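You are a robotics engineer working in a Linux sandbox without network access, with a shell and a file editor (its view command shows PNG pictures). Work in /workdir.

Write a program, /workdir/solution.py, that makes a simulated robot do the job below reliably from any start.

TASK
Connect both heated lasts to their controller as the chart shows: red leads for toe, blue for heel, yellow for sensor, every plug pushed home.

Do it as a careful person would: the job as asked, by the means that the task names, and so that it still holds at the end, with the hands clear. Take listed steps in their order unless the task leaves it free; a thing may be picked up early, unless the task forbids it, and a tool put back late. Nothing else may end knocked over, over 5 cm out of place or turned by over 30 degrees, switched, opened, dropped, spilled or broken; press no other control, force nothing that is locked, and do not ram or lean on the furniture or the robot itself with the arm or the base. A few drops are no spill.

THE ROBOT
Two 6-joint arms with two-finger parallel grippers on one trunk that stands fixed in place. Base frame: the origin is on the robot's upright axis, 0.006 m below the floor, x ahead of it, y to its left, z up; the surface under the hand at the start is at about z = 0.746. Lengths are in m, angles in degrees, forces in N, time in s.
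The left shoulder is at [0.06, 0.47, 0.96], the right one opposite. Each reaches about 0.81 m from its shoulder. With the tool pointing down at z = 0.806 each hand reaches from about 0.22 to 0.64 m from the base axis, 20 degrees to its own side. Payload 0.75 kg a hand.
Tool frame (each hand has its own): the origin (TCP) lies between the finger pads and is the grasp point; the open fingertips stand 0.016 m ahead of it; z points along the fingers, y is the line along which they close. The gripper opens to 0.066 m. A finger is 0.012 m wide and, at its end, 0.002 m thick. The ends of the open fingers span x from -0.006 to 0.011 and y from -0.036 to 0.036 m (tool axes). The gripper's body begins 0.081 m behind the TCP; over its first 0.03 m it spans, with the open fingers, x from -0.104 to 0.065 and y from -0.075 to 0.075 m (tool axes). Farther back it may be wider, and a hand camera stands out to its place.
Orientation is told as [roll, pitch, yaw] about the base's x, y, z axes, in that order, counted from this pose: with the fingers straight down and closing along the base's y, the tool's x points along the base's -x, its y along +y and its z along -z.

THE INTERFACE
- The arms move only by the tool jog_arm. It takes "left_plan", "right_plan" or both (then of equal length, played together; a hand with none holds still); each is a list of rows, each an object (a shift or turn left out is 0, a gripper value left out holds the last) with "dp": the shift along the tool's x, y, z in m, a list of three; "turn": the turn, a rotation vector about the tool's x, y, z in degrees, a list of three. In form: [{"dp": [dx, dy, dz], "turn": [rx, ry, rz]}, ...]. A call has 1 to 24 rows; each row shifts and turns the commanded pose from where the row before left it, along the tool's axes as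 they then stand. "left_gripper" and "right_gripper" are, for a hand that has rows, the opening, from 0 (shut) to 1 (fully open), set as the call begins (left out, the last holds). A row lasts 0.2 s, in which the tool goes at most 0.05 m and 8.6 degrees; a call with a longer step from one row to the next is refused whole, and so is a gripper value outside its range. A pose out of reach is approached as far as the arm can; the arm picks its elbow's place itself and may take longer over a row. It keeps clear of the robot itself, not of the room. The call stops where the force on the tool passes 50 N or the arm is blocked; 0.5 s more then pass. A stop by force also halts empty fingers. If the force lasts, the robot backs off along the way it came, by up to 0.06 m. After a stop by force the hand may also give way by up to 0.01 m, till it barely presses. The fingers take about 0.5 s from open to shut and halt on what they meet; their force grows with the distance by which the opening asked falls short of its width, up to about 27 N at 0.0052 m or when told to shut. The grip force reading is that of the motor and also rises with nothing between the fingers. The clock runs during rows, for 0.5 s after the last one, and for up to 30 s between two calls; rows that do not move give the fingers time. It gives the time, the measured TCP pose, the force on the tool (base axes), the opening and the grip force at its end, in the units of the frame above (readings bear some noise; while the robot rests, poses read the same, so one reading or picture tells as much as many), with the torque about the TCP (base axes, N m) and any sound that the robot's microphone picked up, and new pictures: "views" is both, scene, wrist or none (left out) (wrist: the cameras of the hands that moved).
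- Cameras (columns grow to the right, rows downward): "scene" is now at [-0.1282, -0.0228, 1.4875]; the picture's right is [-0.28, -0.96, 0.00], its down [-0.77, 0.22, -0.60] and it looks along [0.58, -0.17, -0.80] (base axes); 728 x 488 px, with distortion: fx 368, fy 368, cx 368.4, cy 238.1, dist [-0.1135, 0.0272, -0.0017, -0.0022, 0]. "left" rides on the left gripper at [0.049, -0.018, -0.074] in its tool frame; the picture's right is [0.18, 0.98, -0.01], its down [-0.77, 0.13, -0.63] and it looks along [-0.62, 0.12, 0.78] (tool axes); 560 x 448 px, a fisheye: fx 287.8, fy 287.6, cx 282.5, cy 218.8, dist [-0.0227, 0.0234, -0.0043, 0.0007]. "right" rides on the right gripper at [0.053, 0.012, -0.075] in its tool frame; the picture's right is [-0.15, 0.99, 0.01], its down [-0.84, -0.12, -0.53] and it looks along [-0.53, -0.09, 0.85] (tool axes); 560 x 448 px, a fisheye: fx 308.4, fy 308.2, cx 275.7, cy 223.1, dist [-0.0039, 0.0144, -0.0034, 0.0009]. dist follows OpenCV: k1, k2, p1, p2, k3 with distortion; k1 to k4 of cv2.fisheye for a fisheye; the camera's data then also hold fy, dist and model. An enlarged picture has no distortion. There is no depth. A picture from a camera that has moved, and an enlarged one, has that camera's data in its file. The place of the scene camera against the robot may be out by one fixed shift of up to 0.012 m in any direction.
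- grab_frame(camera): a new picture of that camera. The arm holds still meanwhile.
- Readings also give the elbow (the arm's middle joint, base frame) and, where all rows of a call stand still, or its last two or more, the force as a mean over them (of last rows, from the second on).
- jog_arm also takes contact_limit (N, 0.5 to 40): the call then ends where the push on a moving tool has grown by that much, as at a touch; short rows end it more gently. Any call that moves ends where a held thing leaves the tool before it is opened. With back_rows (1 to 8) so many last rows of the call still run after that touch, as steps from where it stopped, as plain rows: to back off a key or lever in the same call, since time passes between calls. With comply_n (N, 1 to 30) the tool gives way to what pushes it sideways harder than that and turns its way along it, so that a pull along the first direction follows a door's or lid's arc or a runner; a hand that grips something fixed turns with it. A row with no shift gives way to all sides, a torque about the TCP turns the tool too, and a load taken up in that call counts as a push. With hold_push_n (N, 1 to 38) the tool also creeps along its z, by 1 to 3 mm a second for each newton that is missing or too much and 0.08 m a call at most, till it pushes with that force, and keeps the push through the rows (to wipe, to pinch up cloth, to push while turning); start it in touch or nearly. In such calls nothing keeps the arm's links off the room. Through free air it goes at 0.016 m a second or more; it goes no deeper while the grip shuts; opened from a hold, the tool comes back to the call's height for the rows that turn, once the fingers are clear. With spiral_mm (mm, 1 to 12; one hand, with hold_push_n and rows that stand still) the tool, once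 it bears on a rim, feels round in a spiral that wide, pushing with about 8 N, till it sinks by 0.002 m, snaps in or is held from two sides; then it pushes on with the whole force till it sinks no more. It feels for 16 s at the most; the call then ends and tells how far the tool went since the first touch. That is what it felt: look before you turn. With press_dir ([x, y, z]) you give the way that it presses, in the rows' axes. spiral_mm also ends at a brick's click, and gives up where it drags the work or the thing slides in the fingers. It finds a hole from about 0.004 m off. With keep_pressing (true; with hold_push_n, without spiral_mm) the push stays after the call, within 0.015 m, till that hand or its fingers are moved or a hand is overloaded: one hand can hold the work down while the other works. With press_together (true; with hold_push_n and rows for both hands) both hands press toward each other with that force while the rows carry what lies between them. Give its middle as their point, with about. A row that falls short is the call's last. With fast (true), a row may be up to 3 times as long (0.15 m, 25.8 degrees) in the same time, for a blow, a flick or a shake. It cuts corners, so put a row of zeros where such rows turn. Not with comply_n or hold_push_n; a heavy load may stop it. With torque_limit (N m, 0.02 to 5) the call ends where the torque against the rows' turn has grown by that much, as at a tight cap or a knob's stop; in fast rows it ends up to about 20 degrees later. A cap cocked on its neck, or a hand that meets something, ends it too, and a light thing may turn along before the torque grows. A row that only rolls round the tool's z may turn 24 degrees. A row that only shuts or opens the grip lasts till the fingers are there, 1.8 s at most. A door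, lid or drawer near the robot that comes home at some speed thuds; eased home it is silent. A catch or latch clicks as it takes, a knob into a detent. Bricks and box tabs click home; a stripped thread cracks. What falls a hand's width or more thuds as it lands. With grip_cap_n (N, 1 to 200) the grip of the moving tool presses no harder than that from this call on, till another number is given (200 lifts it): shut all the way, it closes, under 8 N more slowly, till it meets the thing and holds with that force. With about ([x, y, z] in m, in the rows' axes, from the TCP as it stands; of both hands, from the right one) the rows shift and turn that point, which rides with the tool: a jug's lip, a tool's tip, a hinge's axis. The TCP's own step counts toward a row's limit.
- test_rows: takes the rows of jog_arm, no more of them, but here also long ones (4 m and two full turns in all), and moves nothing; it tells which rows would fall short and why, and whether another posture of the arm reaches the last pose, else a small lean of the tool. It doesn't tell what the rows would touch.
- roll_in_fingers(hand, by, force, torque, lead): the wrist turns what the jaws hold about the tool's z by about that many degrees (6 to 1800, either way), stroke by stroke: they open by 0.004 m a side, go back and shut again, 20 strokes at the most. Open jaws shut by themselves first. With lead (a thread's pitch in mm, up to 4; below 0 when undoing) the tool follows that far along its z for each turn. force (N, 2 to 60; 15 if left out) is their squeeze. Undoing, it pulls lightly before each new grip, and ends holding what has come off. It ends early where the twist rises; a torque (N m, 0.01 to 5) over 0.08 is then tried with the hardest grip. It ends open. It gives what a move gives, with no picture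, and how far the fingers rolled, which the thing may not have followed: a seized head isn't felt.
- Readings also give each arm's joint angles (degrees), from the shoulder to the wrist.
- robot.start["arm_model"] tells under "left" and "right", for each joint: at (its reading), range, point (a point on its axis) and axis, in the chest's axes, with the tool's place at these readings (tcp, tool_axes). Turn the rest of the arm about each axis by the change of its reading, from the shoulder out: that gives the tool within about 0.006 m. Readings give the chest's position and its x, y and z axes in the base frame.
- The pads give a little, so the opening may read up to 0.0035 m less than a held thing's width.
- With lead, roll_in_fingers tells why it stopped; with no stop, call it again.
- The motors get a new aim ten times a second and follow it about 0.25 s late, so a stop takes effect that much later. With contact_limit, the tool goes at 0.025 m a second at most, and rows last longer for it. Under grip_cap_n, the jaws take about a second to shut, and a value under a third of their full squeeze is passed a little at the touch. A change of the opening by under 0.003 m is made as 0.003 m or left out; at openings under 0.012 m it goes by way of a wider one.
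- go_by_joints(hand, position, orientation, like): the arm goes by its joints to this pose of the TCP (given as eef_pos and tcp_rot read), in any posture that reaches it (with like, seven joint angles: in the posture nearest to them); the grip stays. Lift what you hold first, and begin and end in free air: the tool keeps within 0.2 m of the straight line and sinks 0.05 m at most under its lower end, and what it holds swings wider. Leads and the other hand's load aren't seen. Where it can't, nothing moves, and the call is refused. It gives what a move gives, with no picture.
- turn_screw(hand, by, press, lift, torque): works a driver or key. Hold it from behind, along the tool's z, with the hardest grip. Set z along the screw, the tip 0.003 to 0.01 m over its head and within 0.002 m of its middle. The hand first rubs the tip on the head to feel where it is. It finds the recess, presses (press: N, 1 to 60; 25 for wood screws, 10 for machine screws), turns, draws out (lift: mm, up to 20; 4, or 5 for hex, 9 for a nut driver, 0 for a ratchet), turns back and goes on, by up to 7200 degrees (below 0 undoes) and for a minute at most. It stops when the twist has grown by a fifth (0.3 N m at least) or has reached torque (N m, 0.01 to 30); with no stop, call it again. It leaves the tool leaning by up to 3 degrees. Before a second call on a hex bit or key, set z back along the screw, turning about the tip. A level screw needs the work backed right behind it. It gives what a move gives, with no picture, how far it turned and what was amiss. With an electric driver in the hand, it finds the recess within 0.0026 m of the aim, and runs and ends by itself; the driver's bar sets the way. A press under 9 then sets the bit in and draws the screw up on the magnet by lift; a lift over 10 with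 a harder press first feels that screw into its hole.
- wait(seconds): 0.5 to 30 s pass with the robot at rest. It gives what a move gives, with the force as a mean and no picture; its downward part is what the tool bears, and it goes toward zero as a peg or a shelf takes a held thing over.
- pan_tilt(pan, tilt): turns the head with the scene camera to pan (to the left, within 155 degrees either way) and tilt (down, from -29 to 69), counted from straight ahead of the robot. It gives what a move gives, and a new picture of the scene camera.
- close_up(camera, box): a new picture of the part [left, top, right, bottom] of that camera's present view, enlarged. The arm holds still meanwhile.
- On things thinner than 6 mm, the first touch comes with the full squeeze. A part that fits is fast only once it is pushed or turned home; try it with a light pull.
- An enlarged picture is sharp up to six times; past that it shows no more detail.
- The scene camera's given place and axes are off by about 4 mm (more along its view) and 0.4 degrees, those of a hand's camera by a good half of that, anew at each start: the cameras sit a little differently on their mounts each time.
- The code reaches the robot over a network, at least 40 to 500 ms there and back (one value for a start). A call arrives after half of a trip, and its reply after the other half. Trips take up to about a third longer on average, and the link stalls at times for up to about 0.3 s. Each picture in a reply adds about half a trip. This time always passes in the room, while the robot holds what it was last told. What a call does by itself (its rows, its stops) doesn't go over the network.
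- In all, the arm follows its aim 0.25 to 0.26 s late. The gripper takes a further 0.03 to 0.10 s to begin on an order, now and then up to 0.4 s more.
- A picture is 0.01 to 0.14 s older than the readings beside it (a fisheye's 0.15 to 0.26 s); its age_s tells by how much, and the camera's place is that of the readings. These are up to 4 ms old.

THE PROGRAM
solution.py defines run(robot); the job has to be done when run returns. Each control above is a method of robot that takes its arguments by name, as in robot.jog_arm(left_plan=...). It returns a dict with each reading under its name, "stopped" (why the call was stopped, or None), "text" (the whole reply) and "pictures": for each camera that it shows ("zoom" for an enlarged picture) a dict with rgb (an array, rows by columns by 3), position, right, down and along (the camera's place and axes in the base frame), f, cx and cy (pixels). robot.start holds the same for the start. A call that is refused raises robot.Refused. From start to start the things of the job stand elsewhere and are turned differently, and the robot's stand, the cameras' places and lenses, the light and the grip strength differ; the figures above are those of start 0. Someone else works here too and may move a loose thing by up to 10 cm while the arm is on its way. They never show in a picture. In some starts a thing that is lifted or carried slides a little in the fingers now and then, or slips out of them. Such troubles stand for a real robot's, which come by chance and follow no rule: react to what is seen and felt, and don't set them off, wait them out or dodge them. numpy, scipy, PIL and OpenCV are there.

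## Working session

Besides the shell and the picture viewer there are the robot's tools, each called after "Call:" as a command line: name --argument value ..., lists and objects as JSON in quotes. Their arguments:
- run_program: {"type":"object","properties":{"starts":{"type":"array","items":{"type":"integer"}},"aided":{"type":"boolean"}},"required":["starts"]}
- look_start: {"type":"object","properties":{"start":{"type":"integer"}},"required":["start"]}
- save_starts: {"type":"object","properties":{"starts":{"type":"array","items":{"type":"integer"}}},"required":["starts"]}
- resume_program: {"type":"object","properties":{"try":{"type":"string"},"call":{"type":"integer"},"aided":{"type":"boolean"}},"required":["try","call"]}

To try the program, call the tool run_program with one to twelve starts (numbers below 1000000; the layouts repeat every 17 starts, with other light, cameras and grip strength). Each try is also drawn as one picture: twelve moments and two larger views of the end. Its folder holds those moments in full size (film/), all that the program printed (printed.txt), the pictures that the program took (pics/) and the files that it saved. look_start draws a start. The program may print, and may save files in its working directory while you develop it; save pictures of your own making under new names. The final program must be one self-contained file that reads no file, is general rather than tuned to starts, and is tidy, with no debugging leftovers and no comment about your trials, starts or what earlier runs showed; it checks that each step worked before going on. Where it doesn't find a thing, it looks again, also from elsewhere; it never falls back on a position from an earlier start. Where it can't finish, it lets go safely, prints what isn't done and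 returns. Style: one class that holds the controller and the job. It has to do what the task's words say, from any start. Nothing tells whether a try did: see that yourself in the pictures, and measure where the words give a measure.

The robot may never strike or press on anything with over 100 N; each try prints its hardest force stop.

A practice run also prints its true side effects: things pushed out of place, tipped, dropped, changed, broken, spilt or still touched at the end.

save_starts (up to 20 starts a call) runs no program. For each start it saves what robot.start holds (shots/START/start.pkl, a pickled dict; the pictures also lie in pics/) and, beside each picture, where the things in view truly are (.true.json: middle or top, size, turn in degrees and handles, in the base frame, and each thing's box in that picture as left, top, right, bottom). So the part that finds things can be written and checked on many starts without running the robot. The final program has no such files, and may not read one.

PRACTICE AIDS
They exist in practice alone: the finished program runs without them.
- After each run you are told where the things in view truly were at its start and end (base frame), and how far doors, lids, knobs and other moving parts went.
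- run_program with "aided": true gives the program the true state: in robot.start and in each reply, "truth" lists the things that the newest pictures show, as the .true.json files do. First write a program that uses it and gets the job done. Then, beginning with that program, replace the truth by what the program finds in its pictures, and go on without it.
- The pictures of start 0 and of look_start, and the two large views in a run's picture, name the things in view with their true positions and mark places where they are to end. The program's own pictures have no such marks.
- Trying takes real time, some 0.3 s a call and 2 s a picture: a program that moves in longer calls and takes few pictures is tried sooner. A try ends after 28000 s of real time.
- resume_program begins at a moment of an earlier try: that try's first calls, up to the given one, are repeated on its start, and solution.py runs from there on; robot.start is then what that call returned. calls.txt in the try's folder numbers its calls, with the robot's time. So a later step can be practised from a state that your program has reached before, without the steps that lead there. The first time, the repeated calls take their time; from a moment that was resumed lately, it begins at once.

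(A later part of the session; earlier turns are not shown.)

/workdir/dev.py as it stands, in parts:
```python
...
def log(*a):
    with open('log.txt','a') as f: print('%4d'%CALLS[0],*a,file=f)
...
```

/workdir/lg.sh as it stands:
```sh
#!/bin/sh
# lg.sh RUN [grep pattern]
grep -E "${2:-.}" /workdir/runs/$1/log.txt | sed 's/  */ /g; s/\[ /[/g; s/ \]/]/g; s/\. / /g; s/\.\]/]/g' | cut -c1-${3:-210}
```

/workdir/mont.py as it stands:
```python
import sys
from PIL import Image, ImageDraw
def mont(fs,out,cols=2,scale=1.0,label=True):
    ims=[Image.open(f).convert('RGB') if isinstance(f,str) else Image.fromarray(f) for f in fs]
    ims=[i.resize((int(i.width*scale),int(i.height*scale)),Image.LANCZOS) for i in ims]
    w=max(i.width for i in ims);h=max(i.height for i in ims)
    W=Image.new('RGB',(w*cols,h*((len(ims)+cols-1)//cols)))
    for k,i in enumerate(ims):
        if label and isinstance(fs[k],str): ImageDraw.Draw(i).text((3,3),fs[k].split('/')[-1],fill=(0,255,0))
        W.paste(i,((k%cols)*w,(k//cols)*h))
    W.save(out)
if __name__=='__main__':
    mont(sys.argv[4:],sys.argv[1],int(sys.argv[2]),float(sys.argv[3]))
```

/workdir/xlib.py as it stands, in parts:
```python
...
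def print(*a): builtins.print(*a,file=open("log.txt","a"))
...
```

Call:
run_program --starts '[0,1,2,3,4,5]' --aided true

```text
start 0: the program crashed; ended at 372 s after 198 calls; force stops 2, the hardest at 51 N; side effects: wj left sensor lead a is still touched; picture: runs/016_start0/film.png
truly, at the start (base frame, m): red lead middle [0.366, 0.096, 0.749]; red plug middle [0.362, 0.27, 0.753], turned -69.0 degrees; red plug middle [0.332, -0.075, 0.753], turned -145.0 degrees; blue lead middle [0.535, 0.135, 0.749]; blue plug middle [0.522, 0.311, 0.753], turned -84.0 degrees; blue plug middle [0.55, -0.04, 0.753], turned -111.0 degrees; yellow lead middle [0.494, 0.046, 0.749]; yellow plug middle [0.52, 0.221, 0.753], turned -45.0 degrees; yellow plug middle [0.434, -0.121, 0.753], turned -147.0 degrees; red lead middle [0.451, -0.405, 0.749]; red plug middle [0.432, -0.231, 0.754], turned -84.0 degrees; red plug middle [0.476, -0.577, 0.753], turned -95.0 degrees; blue lead middle [0.461, -0.306, 0.749]; blue plug middle [0.354, -0.167, 0.753], turned -40.0 degrees; blue plug middle [0.557, -0.453, 0.753], turned -66.0 degrees; yellow lead middle [0.351, -0.413, 0.749]
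truly, at the end (base frame, m): red lead middle [0.367, 0.096, 0.749]; red plug middle [0.361, 0.271, 0.753], turned -64.0 degrees; red plug middle [0.334, -0.074, 0.753], turned -134.0 degrees; blue lead middle [0.535, 0.135, 0.749]; blue plug middle [0.522, 0.311, 0.753], turned -87.0 degrees; blue plug middle [0.55, -0.04, 0.753], turned -112.0 degrees; yellow lead middle [0.461, -0.012, 0.778]; yellow plug middle [0.537, 0.09, 0.791], turned -133.0 degrees; yellow plug middle [0.555, -0.1, 0.791], turned 163.0 degrees; red lead middle [0.454, -0.402, 0.751]; red plug middle [0.458, -0.227, 0.753], turned -112.0 degrees; red plug middle [0.433, -0.575, 0.753], turned -139.0 degrees; blue lead middle [0.49, -0.295, 0.768]; blue plug middle [0.561, -0.196, 0.791], turned 81.0 degrees; blue plug middle [0.577, -0.386, 0.791], turned -85.0 degrees; yellow lead middle [0.351, -0.413, 0.749]
 in follow
    super().follow(h,poses,*a,**k)
    ~~~~~~~~~~~~~~^^^^^^^^^^^^^^^^
  File "solution.py", line 784, in follow
    self.send(hand, [self.aim(hand, q, way) for q, way in zip(qs, [ways[0], *ways])], opening)
    ~~~~~~~~~^^^^^^^^^^^^^^^^^^^^^^^^^^^^^^^^^^^^^^^^^^^^^^^^^^^^^^^^^^^^^^^^^^^^^^^^^^^^^^^^^
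  File "solution.py", line 764, in send
    raise RuntimeError(self.state["stopped"])
RuntimeError: stopped in row 8 (left hand): the force on the tool passed its limit at 50 N (the readings are from after the stop); the commanded pose is now the measured one

During handling of the above exception, another exception occurred:

Traceback (most recent call last):
  File "solution.py", line 1409, in run
    try: d.work()
         ~~~~~~^^
  File "solution.py", line 1304, in work
    self.recover(step.hand)
    ~~~~~~~~~~~~^^^^^^^^^^^
  File "solution.py", line 1405, in recover
    log('  SETBACK',sys.exc_info()[1]);super().recover(*a)
                                       ~~~~~~~~~~~~~~~^^^^
  File "solution.py", line 1275, in recover
    self.put_down(hand, pose(spot, turn(2, np.arctan2(plug[1, 0], plug[0, 0]))))
    ~~~~~~~~~~~~~^^^^^^^^^^^^^^^^^^^^^^^^^^^^^^^^^^^^^^^^^^^^^^^^^^^^^^^^^^^^^^^
  File "solution.py", line 1192, in put_down
    self.travel(hand, pose([0, 0, 0.035]) @ tool, anchor=anchor)
    ~~~~~~~~~~~^^^^^^^^^^^^^^^^^^^^^^^^^^^^^^^^^^^^^^^^^^^^^^^^^
  File "solution.py", line 839, in travel
    self.follow(hand, [pose(b * shift) @ tool for b, tool in zip(bulge, line)][1:], 1 if held is None else 0.8, opening)
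    ~~~~~~~~~~~^^^^^^^^^^^^^^^^^^^^^^^^^^^^^^^^^^^^^^^^^^^^^^^^^^^^^^^^^^^^^^^^^^^^^^^^^^^^^^^^^^^^^^^^^^^^^^^^^^^^^^^^^
  File "solution.py", line 1381, in follow
    super().follow(h,poses,*a,**k)
    ~~~~~~~~~~~~~~^^^^^^^^^^^^^^^^
  File "solution.py", line 784, in follow
    self.send(hand, [self.aim(hand, q, way) for q, way in zip(qs, [ways[0], *ways])], opening)
    ~~~~~~~~~^^^^^^^^^^^^^^^^^^^^^^^^^^^^^^^^^^^^^^^^^^^^^^^^^^^^^^^^^^^^^^^^^^^^^^^^^^^^^^^^^
  File "solution.py", line 764, in send
    raise RuntimeError(self.state["stopped"])
RuntimeError: stopped in row 4 (left hand): the force on the tool passed its limit at 51 N (the readings are from after the stop); the commanded pose is now the measured one

start 1: the program ran to its end; ended at 711 s after 387 calls; force stops 0; side effects: none; picture: runs/016_start1/film.png
truly, at the start (base frame, m): red lead middle [0.288, 0.091, 0.749]; red plug middle [0.336, 0.246, 0.751], turned -92.0 degrees; red plug middle [0.334, -0.067, 0.751], turned -101.0 degrees; blue lead middle [0.296, 0.101, 0.748]; blue plug middle [0.219, 0.257, 0.751], turned -66.0 degrees; blue plug middle [0.356, -0.062, 0.751], turned -130.0 degrees; yellow lead middle [0.458, 0.197, 0.748]; yellow plug middle [0.411, 0.367, 0.751], turned -94.0 degrees; yellow plug middle [0.484, 0.029, 0.751], turned -71.0 degrees; red lead middle [0.447, -0.225, 0.748]; red plug middle [0.457, -0.052, 0.751], turned -74.0 degrees; red plug middle [0.441, -0.399, 0.751], turned -121.0 degrees; blue lead middle [0.511, -0.314, 0.748]; blue plug middle [0.495, -0.142, 0.751], turned -64.0 degrees; blue plug middle [0.56, -0.479, 0.751], turned -98.0 degrees; yellow lead middle [0.372, -0.342, 0.748]
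truly, at the end (base frame, m): red lead middle [0.41, 0.15, 0.77]; red plug middle [0.469, 0.263, 0.786], turned 80.0 degrees; red plug middle [0.508, 0.069, 0.786], turned -102.0 degrees; blue lead middle [0.419, 0.106, 0.774]; blue plug middle [0.477, 0.22, 0.786], turned 76.0 degrees; blue plug middle [0.517, 0.026, 0.786], turned -82.0 degrees; yellow lead middle [0.427, 0.061, 0.772]; yellow plug middle [0.488, 0.176, 0.786], turned 90.0 degrees; yellow plug middle [0.527, -0.018, 0.786], turned 103.0 degrees; red lead middle [0.475, -0.174, 0.769]; red plug middle [0.534, -0.062, 0.786], turned 52.0 degrees; red plug middle [0.572, -0.256, 0.786], turned -111.0 degrees; blue lead middle [0.484, -0.219, 0.772]; blue plug middle [0.543, -0.106, 0.786], turned -78.0 degrees; blue plug middle [0.581, -0.3, 0.786], turned -80.0 degrees; yellow lead middle [0.492, -0.26, 0.771]

start 2: the program ran to its end; ended at 695 s after 380 calls; force stops 0; side effects: none; picture: runs/016_start2/film.png
truly, at the start (base frame, m): red lead middle [0.38, 0.127, 0.753]; red plug middle [0.414, 0.295, 0.756], turned -74.0 degrees; red plug middle [0.297, -0.023, 0.756], turned -130.0 degrees; blue lead middle [0.356, 0.103, 0.752]; blue plug middle [0.365, 0.278, 0.756], turned -39.0 degrees; blue plug middle [0.335, -0.068, 0.756], turned -152.0 degrees; yellow lead middle [0.492, 0.025, 0.752]; yellow plug middle [0.473, 0.201, 0.756], turned -82.0 degrees; yellow plug middle [0.508, -0.152, 0.756], turned -130.0 degrees; red lead middle [0.378, -0.236, 0.752]; red plug middle [0.393, -0.063, 0.756], turned -72.0 degrees; red plug middle [0.322, -0.399, 0.756], turned -167.0 degrees; blue lead middle [0.384, -0.366, 0.752]; blue plug middle [0.441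, -0.2, 0.756], turned -93.0 degrees; blue plug middle [0.329, -0.532, 0.756], turned -125.0 degrees; yellow lead middle [0.264, -0.323, 0.752]
truly, at the end (base frame, m): red lead middle [0.487, 0.074, 0.779]; red plug middle [0.587, 0.159, 0.792], turned 2.0 degrees; red plug middle [0.547, -0.029, 0.792], turned -169.0 degrees; blue lead middle [0.479, 0.041, 0.777]; blue plug middle [0.576, 0.113, 0.792], turned -20.0 degrees; blue plug middle [0.537, -0.075, 0.792], turned 131.0 degrees; yellow lead middle [0.468, -0.01, 0.775]; yellow plug middle [0.569, 0.067, 0.792], turned 55.0 degrees; yellow plug middle [0.53, -0.122, 0.792], turned 126.0 degrees; red lead middle [0.418, -0.245, 0.778]; red plug middle [0.518, -0.167, 0.792], turned -80.0 degrees; red plug middle [0.478, -0.356, 0.792], turned 110.0 degrees; blue lead middle [0.408, -0.291, 0.777]; blue plug middle [0.508, -0.213, 0.792], turned -128.0 degrees; blue plug middle [0.468, -0.401, 0.792], turned 90.0 degrees; yellow lead middle [0.398, -0.334, 0.781]

start 3: the program ran to its end; ended at 948 s after 509 calls; force stops 1, the hardest at 50 N; side effects: none; picture: runs/016_start3/film.png
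truly, at the start (base frame, m): red lead middle [0.357, 0.099, 0.749]; red plug middle [0.403, 0.253, 0.752], turned -178.0 degrees; red plug middle [0.332, -0.067, 0.752], turned 3.0 degrees; blue lead middle [0.213, 0.14, 0.748]; blue plug middle [0.206, 0.311, 0.752], turned -94.0 degrees; blue plug middle [0.257, -0.025, 0.752], turned -120.0 degrees; yellow lead middle [0.38, 0.171, 0.749]; yellow plug middle [0.298, 0.325, 0.752], turned -153.0 degrees; yellow plug middle [0.395, 0.004, 0.752], turned -31.0 degrees; red lead middle [0.479, -0.358, 0.748]; red plug middle [0.477, -0.187, 0.752], turned -102.0 degrees; red plug middle [0.532, -0.517, 0.752], turned -96.0 degrees; blue lead middle [0.403, -0.254, 0.748]; blue plug middle [0.434, -0.098, 0.752], turned -88.0 degrees; blue plug middle [0.468, -0.406, 0.752], turned -82.0 degrees; yellow lead middle [0.383, -0.347, 0.748]
truly, at the end (base frame, m): red lead middle [0.361, 0.145, 0.766]; red plug middle [0.42, 0.253, 0.786], turned 71.0 degrees; red plug middle [0.45, 0.06, 0.787], turned -122.0 degrees; blue lead middle [0.334, 0.076, 0.763]; blue plug middle [0.365, 0.184, 0.755], turned -96.0 degrees; blue plug middle [0.455, 0.015, 0.787], turned -68.0 degrees; yellow lead middle [0.371, 0.061, 0.767]; yellow plug middle [0.435, 0.165, 0.787], turned 81.0 degrees; yellow plug middle [0.464, -0.029, 0.787], turned 130.0 degrees; red lead middle [0.405, -0.177, 0.772]; red plug middle [0.469, -0.074, 0.787], turned -31.0 degrees; red plug middle [0.497, -0.269, 0.786], turned -84.0 degrees; blue lead middle [0.411, -0.228, 0.77]; blue plug middle [0.476, -0.119, 0.787], turned -34.0 degrees; blue plug middle [0.504, -0.313, 0.787], turned 103.0 degrees; yellow lead middle [0.418, -0.268, 0.771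]

start 4: the program ran to its end; ended at 748 s after 389 calls; force stops 0; side effects: none; picture: runs/016_start4/film.png
truly, at the start (base frame, m): red lead middle [0.36, 0.078, 0.734]; red plug middle [0.456, 0.205, 0.738], turned -103.0 degrees; red plug middle [0.374, -0.082, 0.738], turned -135.0 degrees; blue lead middle [0.481, 0.101, 0.734]; blue plug middle [0.547, 0.262, 0.738], turned -116.0 degrees; blue plug middle [0.437, -0.068, 0.738], turned -107.0 degrees; yellow lead middle [0.578, 0.008, 0.734]; yellow plug middle [0.576, 0.171, 0.738], turned -89.0 degrees; yellow plug middle [0.515, -0.156, 0.738], turned -59.0 degrees; red lead middle [0.407, -0.395, 0.734]; red plug middle [0.518, -0.293, 0.738], turned -131.0 degrees; red plug middle [0.401, -0.557, 0.738], turned -106.0 degrees; blue lead middle [0.356, -0.356, 0.736]; blue plug middle [0.486, -0.251, 0.738], turned -172.0 degrees; blue plug middle [0.297, -0.511, 0.738], turned 161.0 degrees; yellow lead middle [0.353, -0.409, 0.734]
truly, at the end (base frame, m): red lead middle [0.528, 0.034, 0.76]; red plug middle [0.627, 0.111, 0.776], turned 67.0 degrees; red plug middle [0.591, -0.075, 0.776], turned -103.0 degrees; blue lead middle [0.52, -0.015, 0.757]; blue plug middle [0.618, 0.064, 0.776], turned 68.0 degrees; blue plug middle [0.581, -0.123, 0.775], turned -150.0 degrees; yellow lead middle [0.509, -0.062, 0.762]; yellow plug middle [0.611, 0.017, 0.776], turned -99.0 degrees; yellow plug middle [0.575, -0.17, 0.776], turned -121.0 degrees; red lead middle [0.465, -0.296, 0.757]; red plug middle [0.563, -0.217, 0.776], turned -20.0 degrees; red plug middle [0.527, -0.404, 0.776], turned 151.0 degrees; blue lead middle [0.455, -0.344, 0.759]; blue plug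 middle [0.554, -0.264, 0.776], turned -66.0 degrees; blue plug middle [0.518, -0.45, 0.776], turned 123.0 degrees; yellow lead middle [0.449, -0.384, 0.76]

start 5: the program ran to its end; ended at 1173 s after 586 calls; force stops 2, the hardest at 50 N; side effects: none; picture: runs/016_start5/film.png
truly, at the start (base frame, m): red lead middle [0.439, 0.082, 0.74]; red plug middle [0.467, 0.252, 0.742], turned -166.0 degrees; red plug middle [0.442, -0.09, 0.742], turned -2.0 degrees; blue lead middle [0.401, 0.211, 0.74]; blue plug middle [0.263, 0.297, 0.742], turned -64.0 degrees; blue plug middle [0.482, 0.063, 0.742], turned -73.0 degrees; yellow lead middle [0.505, 0.082, 0.738]; yellow plug middle [0.493, 0.257, 0.742], turned -16.0 degrees; yellow plug middle [0.524, -0.084, 0.742], turned -136.0 degrees; red lead middle [0.538, -0.295, 0.738]; red plug middle [0.525, -0.121, 0.742], turned -33.0 degrees; red plug middle [0.571, -0.466, 0.742], turned 128.0 degrees; blue lead middle [0.408, -0.224, 0.738]; blue plug middle [0.341, -0.064, 0.742], turned -16.0 degrees; blue plug middle [0.5, -0.369, 0.742], turned -64.0 degrees; yellow lead middle [0.498, -0.293, 0.739]
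truly, at the end (base frame, m): red lead middle [0.434, 0.116, 0.755]; red plug middle [0.495, 0.225, 0.777], turned -69.0 degrees; red plug middle [0.528, 0.033, 0.777], turned -116.0 degrees; blue lead middle [0.463, 0.082, 0.769]; blue plug middle [0.501, 0.181, 0.778], turned -124.0 degrees; blue plug middle [0.535, -0.012, 0.777], turned 98.0 degrees; yellow lead middle [0.454, 0.036, 0.757]; yellow plug middle [0.512, 0.137, 0.777], turned 94.0 degrees; yellow plug middle [0.544, -0.057, 0.777], turned -107.0 degrees; red lead middle [0.485, -0.21, 0.768]; red plug middle [0.55, -0.102, 0.777], turned -47.0 degrees; red plug middle [0.581, -0.295, 0.777], turned -81.0 degrees; blue lead middle [0.493, -0.256, 0.765]; blue plug middle [0.557, -0.147, 0.777], turned -88.0 degrees; blue plug middle [0.588, -0.34, 0.777], turned -83.0 degrees; yellow lead middle [0.501, -0.302, 0.761]
```

```bash
cd /workdir; cat > sm.sh <<'E'
#!/bin/sh
# sm.sh PREFIX : one-screen summary of trouble in each run
for d in /workdir/runs/$1*; do r=$(basename $d); echo "== $r"; grep -E "SHIFT|SETBACK|!!|END|PUSH False|SURVEY True|Error|noplug|noheld" $d/log.txt | grep -v "None \['heard: snap'\]" | sed 's/  */ /g; s/\[ /[/g; s/ \]/]/g; s/\. / /g; s/\.\]/]/g; s/(the readings are.*//; s/\[-*0 -*0 /[/g' | cut -c1-${2:-150}; done
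E
chmod +x sm.sh; ./sm.sh 016
```

```text
== 016_start0
 69 STEP right blue 10 cost 3.0 at [-129.3 -331.5 -34.3] [-66.5] grasp [-15 0 -0] SHIFT [-90 -331.5 -34.3] [-74.3]
 146 STEP left yellow 2 cost 3.0 at [-158 282.3 -34.3] [87.6] grasp [-15 0 -0] SHIFT [-125 282.3 -34.3] [83.2]
 182 PUSH False [-1.8 0.4 -0.5] [0.2 -0.9 -3.3] 6:[0.3 -1.2 -4] end [0.2 -1.7 -4]
 195 !! jog_arm stopped in row 4 (left hand): the arm was blocked; the commanded pose is now the measured one ['stopped in row 4 (left hand): the arm 
 196 PUSH False [-4.1 0 -0.3] [1.1 1 -1.1] 6:[5.8 2.6 -0.1] 11:[8.6 3 -0.2] 15:[10 3 -0.2] 19:[11.4 3.2 -0.2] 23:[12.1 1.8 0.1] end [12.3 2 0.4]
 197 !! jog_arm stopped in row 8 (left hand): the force on the tool passed its limit at 50 N 
 197 SETBACK stopped in row 8 (left hand): the force on the tool passed its limit at 50 N 
 198 !! jog_arm stopped in row 4 (left hand): the force on the tool passed its limit at 51 N 
 raise RuntimeError(self.state["stopped"])
RuntimeError: stopped in row 8 (left hand): the force on the tool passed its limit at 50 N 
 log(' SETBACK',sys.exc_info()[1]);super().recover(*a)
 raise RuntimeError(self.state["stopped"])
RuntimeError: stopped in row 4 (left hand): the force on the tool passed its limit at 51 N 
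 198 END 3 [5, 7, 10] [1.5 0 0 0 0 0 0 0 0.5 0] t=414
== 016_start1
 198 STEP left yellow 2 cost 3.4 at [-52.5 419.1 -32] [92.4] grasp [-30 0 180] SHIFT [-125 379.1 -32] [74.1]
 387 END 12 [0, 1, 2, 3, 4, 5, 6, 7, 8, 9, 10, 11] [0.5 0 0 0 0 0 0 0 0 0] t=775
== 016_start2
 57 PUSH False [-1.1 -1.8 1.2] [-0.8 -3 -2.2] 6:[-0.7 -4.1 -3.4] end [-1 -5.1 -3.7]
 380 END 12 [0, 1, 2, 3, 4, 5, 6, 7, 8, 9, 10, 11] [0 0 0 0 0 0 0 0 0 0] t=797
== 016_start3
 123 STEP right blue 10 cost 3.4 at [-78 -328.5 -32.3] [-56.9] grasp [-15 0 -0] SHIFT [-160 -288.5 -32.3] [-104.2]
 334 STEP left blue 4 cost 2.8 at [-215.2 56.6 -32.3] [-77.4] grasp [-15 -12 0] SHIFT [-160 56.6 -32.3] [-62]
 372 PUSH False [-3.9 0.3 -0.2] [-0.3 2.8 -0.9] 6:[-0 4.5 -1.4] end [-0.6 4.6 -2]
 382 PUSH False [-2.9 0.1 0.2] [0.4 0.8 0.3] 6:[0.6 1.9 -0.1] end [-0.1 2.7 -1.8]
 428 !! jog_arm stopped in row 4 (left hand): the arm was blocked; the commanded pose is now the measured one ['stopped in row 4 (left hand): the arm 
 429 PUSH False [-1.5 -0.4 0.7] [2.5 0.7 -1.1] 6:[2.5 0.6 -1.1] 11:[5.2 3 -0.3] 15:[6.4 2.8 -0.1] 19:[6.7 2.8 -0] 23:[6.8 2.8 -0] 27:[6.7 3.2 0.3] end
 431 !! jog_arm stopped in row 8 (left hand): the force on the tool passed its limit at 50 N 
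 431 SETBACK stopped in row 8 (left hand): the force on the tool passed its limit at 50 N 
 447 SETBACK the fingers did not close on the plug's sides
 460 SETBACK the fingers did not close on the plug's sides
 473 SETBACK the fingers did not close on the plug's sides
 486 SETBACK the fingers did not close on the plug's sides
 499 SETBACK the fingers did not close on the plug's sides
 509 SURVEY True home [0, 2, 3, 4, 5, 6, 7, 8, 9, 10, 11] ['r##', 'r##', 'b##', 'b#o', 'y##', 'y##'] t=1104
 509 END 11 [0, 2, 3, 4, 5, 6, 7, 8, 9, 10, 11] [0 6 0 0 0.5 0 0 0 0 0 0.5 0] t=1104
== 016_start4
 314 STEP left yellow 2 cost 3.5 at [-78.1 355.4 -34.3] [132.7] grasp [15 0 -0] SHIFT [-125 395.4 -34.3] [65.5]
 389 END 12 [0, 1, 2, 3, 4, 5, 6, 7, 8, 9, 10, 11] [0.5 0 0 0 0 0 0 0 0 0] t=808
== 016_start5
 231 STEP left blue 4 cost 4.7 at [-37.3 185.1 -32.5] [-107.6] grasp [15 22 -0] SHIFT [-160 145.1 -32.5] [-119.9]
 281 SETBACK the plug has shifted out of reach
 286 STEP right yellow 5 cost 3.3 at [-36.6 0.3 -32.5] [-60.6] grasp [-30 22 -0] SHIFT [-90 -39.7 -32.5] [-60.8]
 334 !! jog_arm stopped in row 8 (left hand): the force on the tool passed its limit at 50 N 
 334 SETBACK stopped in row 8 (left hand): the force on the tool passed its limit at 50 N 
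 342 !! jog_arm None ['heard: pop']
 361 !! jog_arm stopped in row 4 (left hand): the arm was blocked; the commanded pose is now the measured one ['stopped in row 4 (left hand): the arm 
 362 PUSH False [-1.2 -1 1.7] [1.4 -1.6 -1] 6:[1.6 -1.9 -1.3] 11:[1.8 -1.7 -1.6] 15:[1.9 -1.4 -1.4] 19:[2 -1.2 -1.4] 23:[1.5 -2.6 -1.8] end [1.7 -4.4 
 374 PUSH False [-0.6 -5.4 12.4] [-0.6 -8.1 12.1] 6:[-0.5 -7.8 12.2] end [-0.7 -11.2 18.5]
 386 PUSH False [-1.2 -5.9 12.6] [-1.3 -9.1 11.8] 6:[-1.1 -9.5 12.1] end [-1.1 -12.7 19]
 398 PUSH False [-0.9 -4.9 12.7] [-0.8 -8.4 12] 6:[-0.6 -8.7 12.2] end [-0.8 -12 17.8]
 400 SETBACK the pin did not go in
 441 !! jog_arm stopped in row 7 (left hand): the force on the tool passed its limit at 50 N 
 441 SETBACK stopped in row 7 (left hand): the force on the tool passed its limit at 50 N 
 453 SETBACK the fingers did not close on the plug's sides
 460 STEP right red 6 cost 3.1 at [-43.7 -37.3 -32.5] [82.7] grasp [-15 -22 -0] SHIFT [-125 -37.3 -32.5] [107.4]
 553 PUSH False [-3.2 0.3 -0.1] [-1.1 -0 -3.8] 6:[-0.9 -0.2 -4.1] end [-1.5 -1.3 -3.9]
 565 PUSH False [-0.8 -2.4 2.6] [-1.2 -3.1 -0.8] 6:[-1 -2.9 -1.2] end [-1.3 -3.6 -1]
 586 END 12 [0, 1, 2, 3, 4, 5, 6, 7, 8, 9, 10, 11] [4 0 0.5 0.5 0.5 0 0 1 0 0] t=1474
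```

```bash
cd /workdir && ./lg.sh 016_start0 . 220 | awk '$1>=163 && $1<=197' | cut -c1-200; ls runs/016_start0 | grep -E "d01[6-9]"
```

```text
 163 SURVEY False home [5, 7, 10] ['roo', 'roo', 'b##', 'boo', 'yo#', 'yoo'] t=332
 163 STEP left yellow 2 cost 0.6 at [-129.7 287.1 -34.3] [0 0 82.2] grasp [-40 0 -0] 
 164 mv [-0.5 0.7 -0.9] [-8.4, 13.3, 2.4] [-0.8 -0.5 -1.3 -0.1 -0.6 0.1] [2.8 7.7 4.6]
 165 plug [0.94] [-1.6 -0.8 -0.1] [-0.5 0.7 1.1]
 166 mv [-0.4 -1 -0] [-4.8, 5.7, 2.7] [0.1 -1.1 -0.6 -1.3 -1.2 -0.7] [3 7.5 4.4]
 167 plug [0.91] [-0.4 -0.3 -0.5] [-0.1 -0.2 0]
 168 mv [-1.5 0.2 0.5] [-9.7, 11.9, 5.6] [0.4 -0.5 -1.6 -1 -1.5 -1.4] [3.1 7.7 4.7]
 170 mv [-0.2 0.8 -3.1] [0.9, -0.7, -5.8] [0.2 -1.1 -2.6 -0.9 -0.3 0.2] [3.1 7.8 4.9]
 171 held [0.71, 0.73] [0.2 -0.1 -0] [-0.4 -0 0.9] 0.0139 27.1
 172 mv [1.2 0.3 2.7] [-5.1, 7.2, 3.0] [0.1 -0.8 -2.5 -0.9 -0.6 0.2] [3.1 7.8 4.9]
 173 held [0.71] [-0.3 0 0.2] [-0.2 -0.2 0.7] 0.0139 26.8
 173 ring 0.28 [0 0.2 0.8] plug [-57.1 0.1 2.1] [-0.3 -0.4 0.9]
 174 mv [0.4 -1.6 3] [-8.7, 8.0, 3.8] [0.3 0.2 -2.6 -1.6 0.1 2.1] [3.2 8 4.9]
 175 held [0.7] [0.2 0.5 -0] [-0 -0.3 1.5] 0.0139 27.3
 175 ring 0.28 [0 -0.1 -0.2] plug [-39.5 -1.2 3.2] [-0.6 -0.5 1.6]
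 176 mv [1.1 -2 1.9] [-6.8, 8.4, 3.6] [0.6 -0 -1.2 -2.4 -0.1 4.3] [3.2 8 4.6]
 177 mv [-0.9 0.6 -1.7] [0.4, -2.5, 1.4] [0.7 -0 -1.2 -2.4 0.1 4.1] [3.3 8 4.6]
 178 mv [0.6 -0.7 2.1] [-5.9, 7.0, 3.8] [0.7 -0 -0.2 -1.1 -0.7 2.2] [3.3 8 4.4]
 179 mv [-0.3 0.6 -0.4] [0.8, -2.1, 4.3] [0.7 0.5 -0.2 -1.3 0.5 1.4] [3.3 8.1 4.4]
 180 mv [-3.6 -1.2 -3] [-8.9, 8.8, 3.7] [0.7 0.5 -0.2 -1.3 0.5 1.4] [3.3 8.1 4.4]
 182 PUSH False [-1.8 0.4 -0.5] [0.2 -0.9 -3.3] 6:[0.3 -1.2 -4] end [0.2 -1.7 -4]
 183 mv [-0.5 2 -2.2] [8.6, -9.6, -5.7] [0.6 0.2 -1.4 -2.6 0.6 2.2] [3.3 8.2 4.1]
 184 mv [0.7 0.8 -0] [7.0, -8.8, -5.7] [-0 0.2 -1 -0.9 0.4 -0.8] [3.4 8.1 4.2]
 185 held [0.66] [0.2 0.2 -0.2] [0 0.2 0.7] 0.0139 27.4
 185 ring 0.38 [-0 0.1 0.5] plug [-55.2 0.8 -0.7] [0.3 0.4 0.5]
 186 mv [-0.8 -0.1 -0] [-7.0, 8.4, 3.7] [0.1 0.5 -1 0.7 0.3 -1.2] [3.4 8.2 4.2]
 187 held [0.7] [0.1 0 0.1] [0.5 -0.2 -0] 0.0139 26.9
 187 ring 0.34 [0 -0.1 -0.5] plug [-40.9 0 0.5] [0.4 0.1 0.2]
 188 mv [1.6 -2.3 1.7] [0.4, -0.7, 2.4] [0.2 0.3 -0.2 -1.8 1.3 1.1] [3.5 8.2 4]
 189 mv [-0.6 -0.2 -0.3] [-5.9, 6.0, 2.8] [0.5 0.3 -0.2 -1.5 0.9 2.2] [3.5 8.2 4]
 190 mv [-2.9 0.5 -0.9] [-10.5, 10.0, 5.3] [0.5 0.3 -0.2 -1.5 0.9 2.2] [3.5 8.2 4]
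 195 !! jog_arm stopped in row 4 (left hand): the arm was blocked; the commanded pose is now the measured one ['stopped in row 4 (left hand): the arm was blocked; the commanded pose is now the measure
 196 PUSH False [-4.1 0 -0.3] [1.1 1 -1.1] 6:[5.8 2.6 -0.1] 11:[8.6 3 -0.2] 15:[10 3 -0.2] 19:[11.4 3.2 -0.2] 23:[12.1 1.8 0.1] end [12.3 2 0.4]
 197 !! jog_arm stopped in row 8 (left hand): the force on the tool passed its limit at 50 N (the readings are from after the stop); the commanded pose is now the measured one ['stopped in row 8 (left
 197 SETBACK stopped in row 8 (left hand): the force on the tool passed its limit at 50 N (the readings are from after the stop); the commanded pose is now the measured one
d0163_top.jpg
d0165_plug.jpg
d0167_plug.jpg
d0171_held.jpg
d0173_ring.jpg
d0175_ring.jpg
d0185_ring.jpg
d0187_ring.jpg
```

```bash
cd /workdir && ./lg.sh 016_start3 . 260 | awk '$1>=408 && $1<=448' | sed -E 's/(mv \[[^]]*\] \[[^]]*\]).*/\1/' | cut -c1-200; echo; ./lg.sh 016_start5 . 260 | awk '$1>=322 && $1<=366' | sed -E 's/(mv \[[^]]*\] \[[^]]*\]).*/\1/'| cut -c1-170
```

```text
 408 mv [-1.5 2.5 2.9] [4.3, -2.9, 9.2]
 409 mv [-1.3 2.4 2.9] [-6.4, 7.2, 11.8]
 411 mv [-0.1 -2 -0.5] [0.9, -1.1, -5.0]
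 412 held [0.58, 0.66] [2.7 1.9 1.9] [0.3 -1.5 5.2] 0.0132 22.0
 414 mv [0.4 -3.4 0.6] [-2.8, 3.8, 3.2]
 415 held [0.61, 0.6, 0.6, 0.58, 0.44, 0.57] [-0.5 -0.1 0.2] [-0.3 0.3 0.4] 0.0132 22.4
 415 ring 0.58 [0.2 0.6 1.2] plug [-53.2 -4.4 -0.4] [-0.7 0.6 0.1]
 416 mv [-0.6 -2.6 0.3] [-4.9, 6.0, 2.1]
 417 held [0.7] [-0.8 -0.2 0.3] [-0.4 0.3 -0.1] 0.0132 22.4
 417 ring 0.36 [0 0.4 -0.1] plug [-36.2 -3.2 0.6] [-0.9 0.7 -0.3]
 418 mv [0.6 -1.2 0.1] [-4.8, 5.8, 3.0]
 419 mv [-0.2 -1.2 0.4] [-2.3, 2.7, 1.0]
 420 mv [-0.2 -0.5 -0.6] [-5.5, 6.3, 3.9]
 421 mv [0.1 -0.4 0.7] [-0.9, 0.9, -4.4]
 422 mv [-1.5 0.5 -1] [-10.7, 7.9, 6.2]
 428 !! jog_arm stopped in row 4 (left hand): the arm was blocked; the commanded pose is now the measured one ['stopped in row 4 (left hand): the arm was blocked; the commanded pose is now the measure
 429 PUSH False [-1.5 -0.4 0.7] [2.5 0.7 -1.1] 6:[2.5 0.6 -1.1] 11:[5.2 3 -0.3] 15:[6.4 2.8 -0.1] 19:[6.7 2.8 -0] 23:[6.8 2.8 -0] 27:[6.7 3.2 0.3] end [6.7 3.1 0.2]
 430 mv [13.8 2.9 2] [28.1, -15.0, -24.8]
 431 !! jog_arm stopped in row 8 (left hand): the force on the tool passed its limit at 50 N (the readings are from after the stop); the commanded pose is now the measured one ['stopped in row 8 (left
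 431 SETBACK stopped in row 8 (left hand): the force on the tool passed its limit at 50 N (the readings are from after the stop); the commanded pose is now the measured one
 432 mv [6.2 -2.4 5.5] [-4.0, 5.4, 3.8]
 433 mv [7 0.2 9.4] [-4.8, 5.6, 15.5]
 435 mv [7.3 -3.2 7] [4.2, -5.5, -5.5]
 436 mv [0.6 -1.5 3.1] [-2.0, -1.9, -5.4]
 440 SURVEY False home [0, 2, 3, 4, 5, 6, 7, 8, 9, 10, 11] ['r##', 'r##', 'b##', 'bo#', 'y##', 'y##'] t=937
 440 STEP left blue 1 cost 3.3 at [-75 255.1 -32.3] [0 0 9.7] grasp [-40 0 -0] 
 441 mv [-3.1 1.6 -3.4] [-3.8, 5.9, 3.9]
 442 plug [0.93] [-4.2 0.6 1.7] [-8.5 12.1 -3.5]
 443 mv [-1.9 3.9 -2.6] [1.1, -2.9, 2.4]
 444 plug [0.92] [-0.4 0.9 -0.1] [-8.6 -5 -3.4]
 445 mv [-1.4 2.2 -1.2] [0.2, -3.0, 5.1]
 446 mv [0.1 -0 1] [-0.7, 0.1, -3.7]
 447 SETBACK the fingers did not close on the plug's sides

 323 !! jog_arm None ['heard: snap']
 324 PUSH True [-1 -0.3 0.9] [3.2 -0.1 0.2] 6:[7 -0.3 0.3] 11:[11.3 -0.2 0] 15:[13.1 -0.3 -0.1] end [13 -0 0.1]
 326 mv [2 -1.4 -0.1] [6.2, 5.6, -4.9]
 327 mv [-0.7 2 1.6] [-0.6, 1.2, -4.9]
 331 SURVEY False home [0, 1, 3, 4, 5, 7, 8, 10, 11] ['r##', 'roo', 'b##', 'b##', 'y##', 'y#o'] t=749
 331 STEP left yellow 2 cost 4.6 at [-22.7 287.1 -32.5] [0 0 46.4] grasp [-44 0 -0] 
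 332 mv [-6 0.4 2.2] [-15.4, 12.1, 10.0]
 333 plug [0.83] [-0.4 -0.7 -1.8] [-1.3 0.4 2.6]
 334 !! jog_arm stopped in row 8 (left hand): the force on the tool passed its limit at 50 N (the readings are from after the stop); the commanded pose is now the measure
 334 SETBACK stopped in row 8 (left hand): the force on the tool passed its limit at 50 N (the readings are from after the stop); the commanded pose is now the measured o
 335 mv [4.8 2.2 -3.5] [-1.2, 1.2, 2.5]
 339 SURVEY False home [0, 1, 3, 4, 5, 7, 8, 10, 11] ['r##', 'roo', 'b##', 'b##', 'y##', 'yo#'] t=765
 339 STEP left yellow 2 cost 4.6 at [-22.6 287.1 -32.5] [0 0 46.3] grasp [-44 0 -0] 
 340 mv [-4.2 2.4 -0.3] [-11.5, 10.3, 6.8]
 341 plug [0.65, 0.3, 0.54] [-0.6 -0.6 -2.1] [-0.9 1.4 2.4]
 342 !! jog_arm None ['heard: pop']
 342 mv [-1.6 3.8 -2.1] [-8.3, 8.3, 4.3]
 343 plug [0.87] [0.6 0.8 0.1] [0.5 -1.2 1.6]
 344 mv [-0 -0.2 -0.6] [-6.9, 10.9, 4.9]
 346 mv [-1.4 2.6 -11.9] [12.2, -10.7, -15.8]
 347 held [0.74, 0.71] [-0.4 -0.5 0.2] [-0 -0.3 0.6] 0.0129 32.9
 348 mv [1.3 1.1 -0.6] [-5.8, 6.9, 5.0]
 349 held [0.4, 0.73] [0.2 1.2 -1.6] [1.1 11.3 5] 0.0129 33.0
 349 ring 0.39 [0 1.1 -0] plug [-55 1 -2.1] [1.2 11.3 5.1]
 350 mv [-0.5 -0.9 0.7] [1.5, -0.6, 3.9]
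 351 held [0.61, 0.7] [1.5 0.3 -1.5] [1.1 6.1 0.3] 0.0129 32.4
 351 ring 0.16 [0 0 0] plug [-37.7 -0.5 -0.8] [1.4 6.1 0.2]
 352 mv [-0.1 -0.6 -1] [1.6, -0.6, 3.7]
 353 mv [0.7 0.1 1.8] [4.6, -8.1, -8.0]
 354 mv [1.2 -0.6 0.7] [-4.3, 6.2, 4.7]
 355 mv [0.5 -1.1 1.8] [2.7, -5.1, -8.3]
 356 mv [-2.3 -1.9 -0.8] [-6.5, 5.5, 5.0]
 361 !! jog_arm stopped in row 4 (left hand): the arm was blocked; the commanded pose is now the measured one ['stopped in row 4 (left hand): the arm was blocked; the com
 362 PUSH False [-1.2 -1 1.7] [1.4 -1.6 -1] 6:[1.6 -1.9 -1.3] 11:[1.8 -1.7 -1.6] 15:[1.9 -1.4 -1.4] 19:[2 -1.2 -1.4] 23:[1.5 -2.6 -1.8] end [1.7 -4.4 1.6]
 363 mv [3.9 -2.2 11.7] [5.6, -7.7, -7.9]
 364 mv [2.9 -1.7 12.7] [4.6, -7.7, -7.5]
 365 held [0.62, 0.63, 0.61, 0.37, 0.43, 0.42] [-1.9 -0.2 -0.2] [1.2 1.1 -0.1] 0.0129 32.7
 365 ring 0.61 [-0.2 0.2 0.1] plug [-53.5 -2.7 12.5] [0.1 0.1 -0.2]
 366 mv [3.9 -2.6 12.2] [-5.0, 4.9, 5.7]
```

```bash
cd /workdir && ls runs/016_start3 | grep -E "d0(3[5-9]|4[0-4])" | tr '\n' ' '; r=runs/016_start3; python mont.py v/m.png 3 0.8 $r/d0412_held.jpg $r/d0415_ring.jpg $r/d0417_ring.jpg $r/d0442_plug.jpg $r/d0444_plug.jpg $r/d0407_plug.jpg
```

```text
d0354_top.jpg d0357_plug.jpg d0359_plug.jpg d0363_held.jpg d0365_ring.jpg d0367_ring.jpg d0375_ring.jpg d0377_ring.jpg d0385_ring.jpg d0387_ring.jpg d0402_top.jpg d0405_plug.jpg d0407_plug.jpg d0412_held.jpg d0415_ring.jpg d0417_ring.jpg d0440_top.jpg d0442_plug.jpg d0444_plug.jpg 
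```

View /workdir/v/m.png

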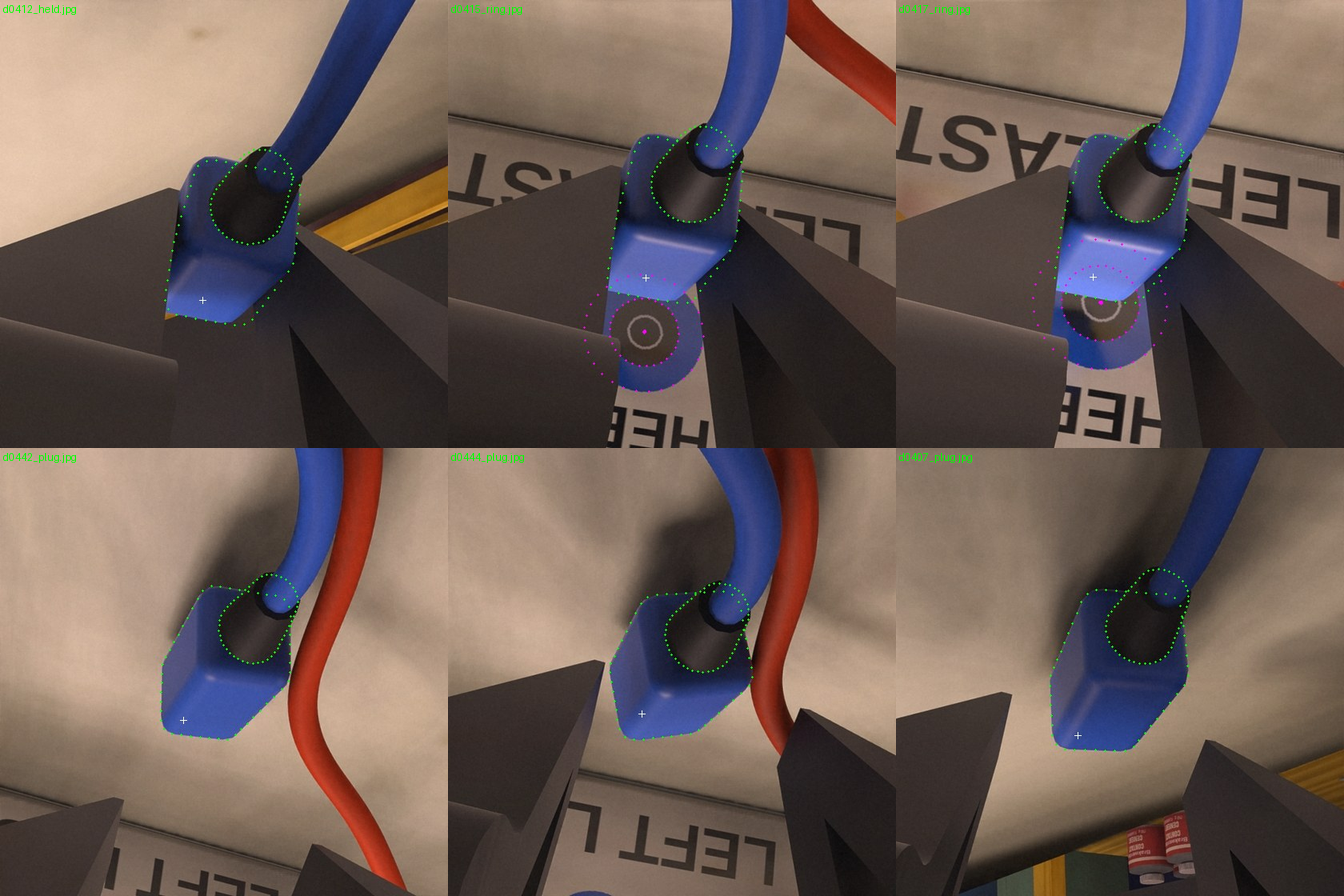

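```bash
cd /workdir && cat > ps.py <<'E'
import re,sys,glob
for d in sorted(glob.glob('runs/%s*'%sys.argv[1])):
    out=[];g=''
    for l in open(d+'/log.txt'):
        w=l.split()
        if 'STEP' in l: so=w[2][0].upper()+w[4]
        if ' held ' in l: g=w[-1]
        if 'PUSH' in l:
            st=re.findall(r'(\d+):\[\s*([-\d.]+)\s+([-\d.]+)\s+([-\d.]+)',l)
            lat=max([abs(complex(float(s[2]),float(s[3]))) for s in st] or [0])
            out.append('%s:%s%s/%.0f'%(so,st[-1][0] if st else 0,'' if 'True' in l else 'X',lat))
    print(d[9:],g,' '.join(out))
E
python ps.py 016; grep -n "blocked" -r runs/016_start3/calls.txt | head -3; sed -n 425,432p runs/016_start3/calls.txt | cut -c1-250
```

```text
start0 opening) R7:15/1 R10:19/1 R5:11/0 L2:6X/4 L2:23X/3
start1 32.0 R6:11/1 R9:11/1 R10:6/0 R7:6/1 L0:11/1 L3:11/1 L2:11/1 L5:11/1 R8:11/1 R11:15/1 R4:11/1 L1:11/1
start2 24.7 L2:6X/5 L2:11/1 R5:11/1 R10:11/0 R7:11/1 R9:11/0 R6:11/0 L1:6/1 R4:11/1 L0:11/1 L3:11/1 R8:15/1 R11:15/2
start3 22.4 L0:23/1 L3:11/1 R7:15/0 R10:15/2 L2:15/1 R5:11/0 R9:15/1 R6:11/0 R8:15/1 R11:15/1 R4:6X/5 R4:6X/2 R4:11/2 L1:27X/3
start4 19.4 R9:15/1 R6:11/0 L1:11/1 R4:11/1 R10:15/1 R7:19/0 L0:11/1 R3:11/1 R8:15/0 R11:15/1 L2:11/1 R5:15/1
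start5 33.0 R8:11/1 R11:15/1 L3:11/1 L0:15/2 R7:11/0 R10:11/1 L1:15/0 L4:11/0 R5:15/0 L2:23X/3 L2:6X/14 L2:6X/15 L2:6X/15 L1:15/1 R6:11/1 R9:15/1 L2:6X/4 L2:6X/3 L2:15/2
425 792.7 s jog_arm
426 794.1 s jog_arm
427 795.6 s jog_arm
428 797.3 s jog_arm
429 799.0 s jog_arm
430 801.2 s jog_arm
431 803.3 s jog_arm
432 808.7 s jog_arm
```

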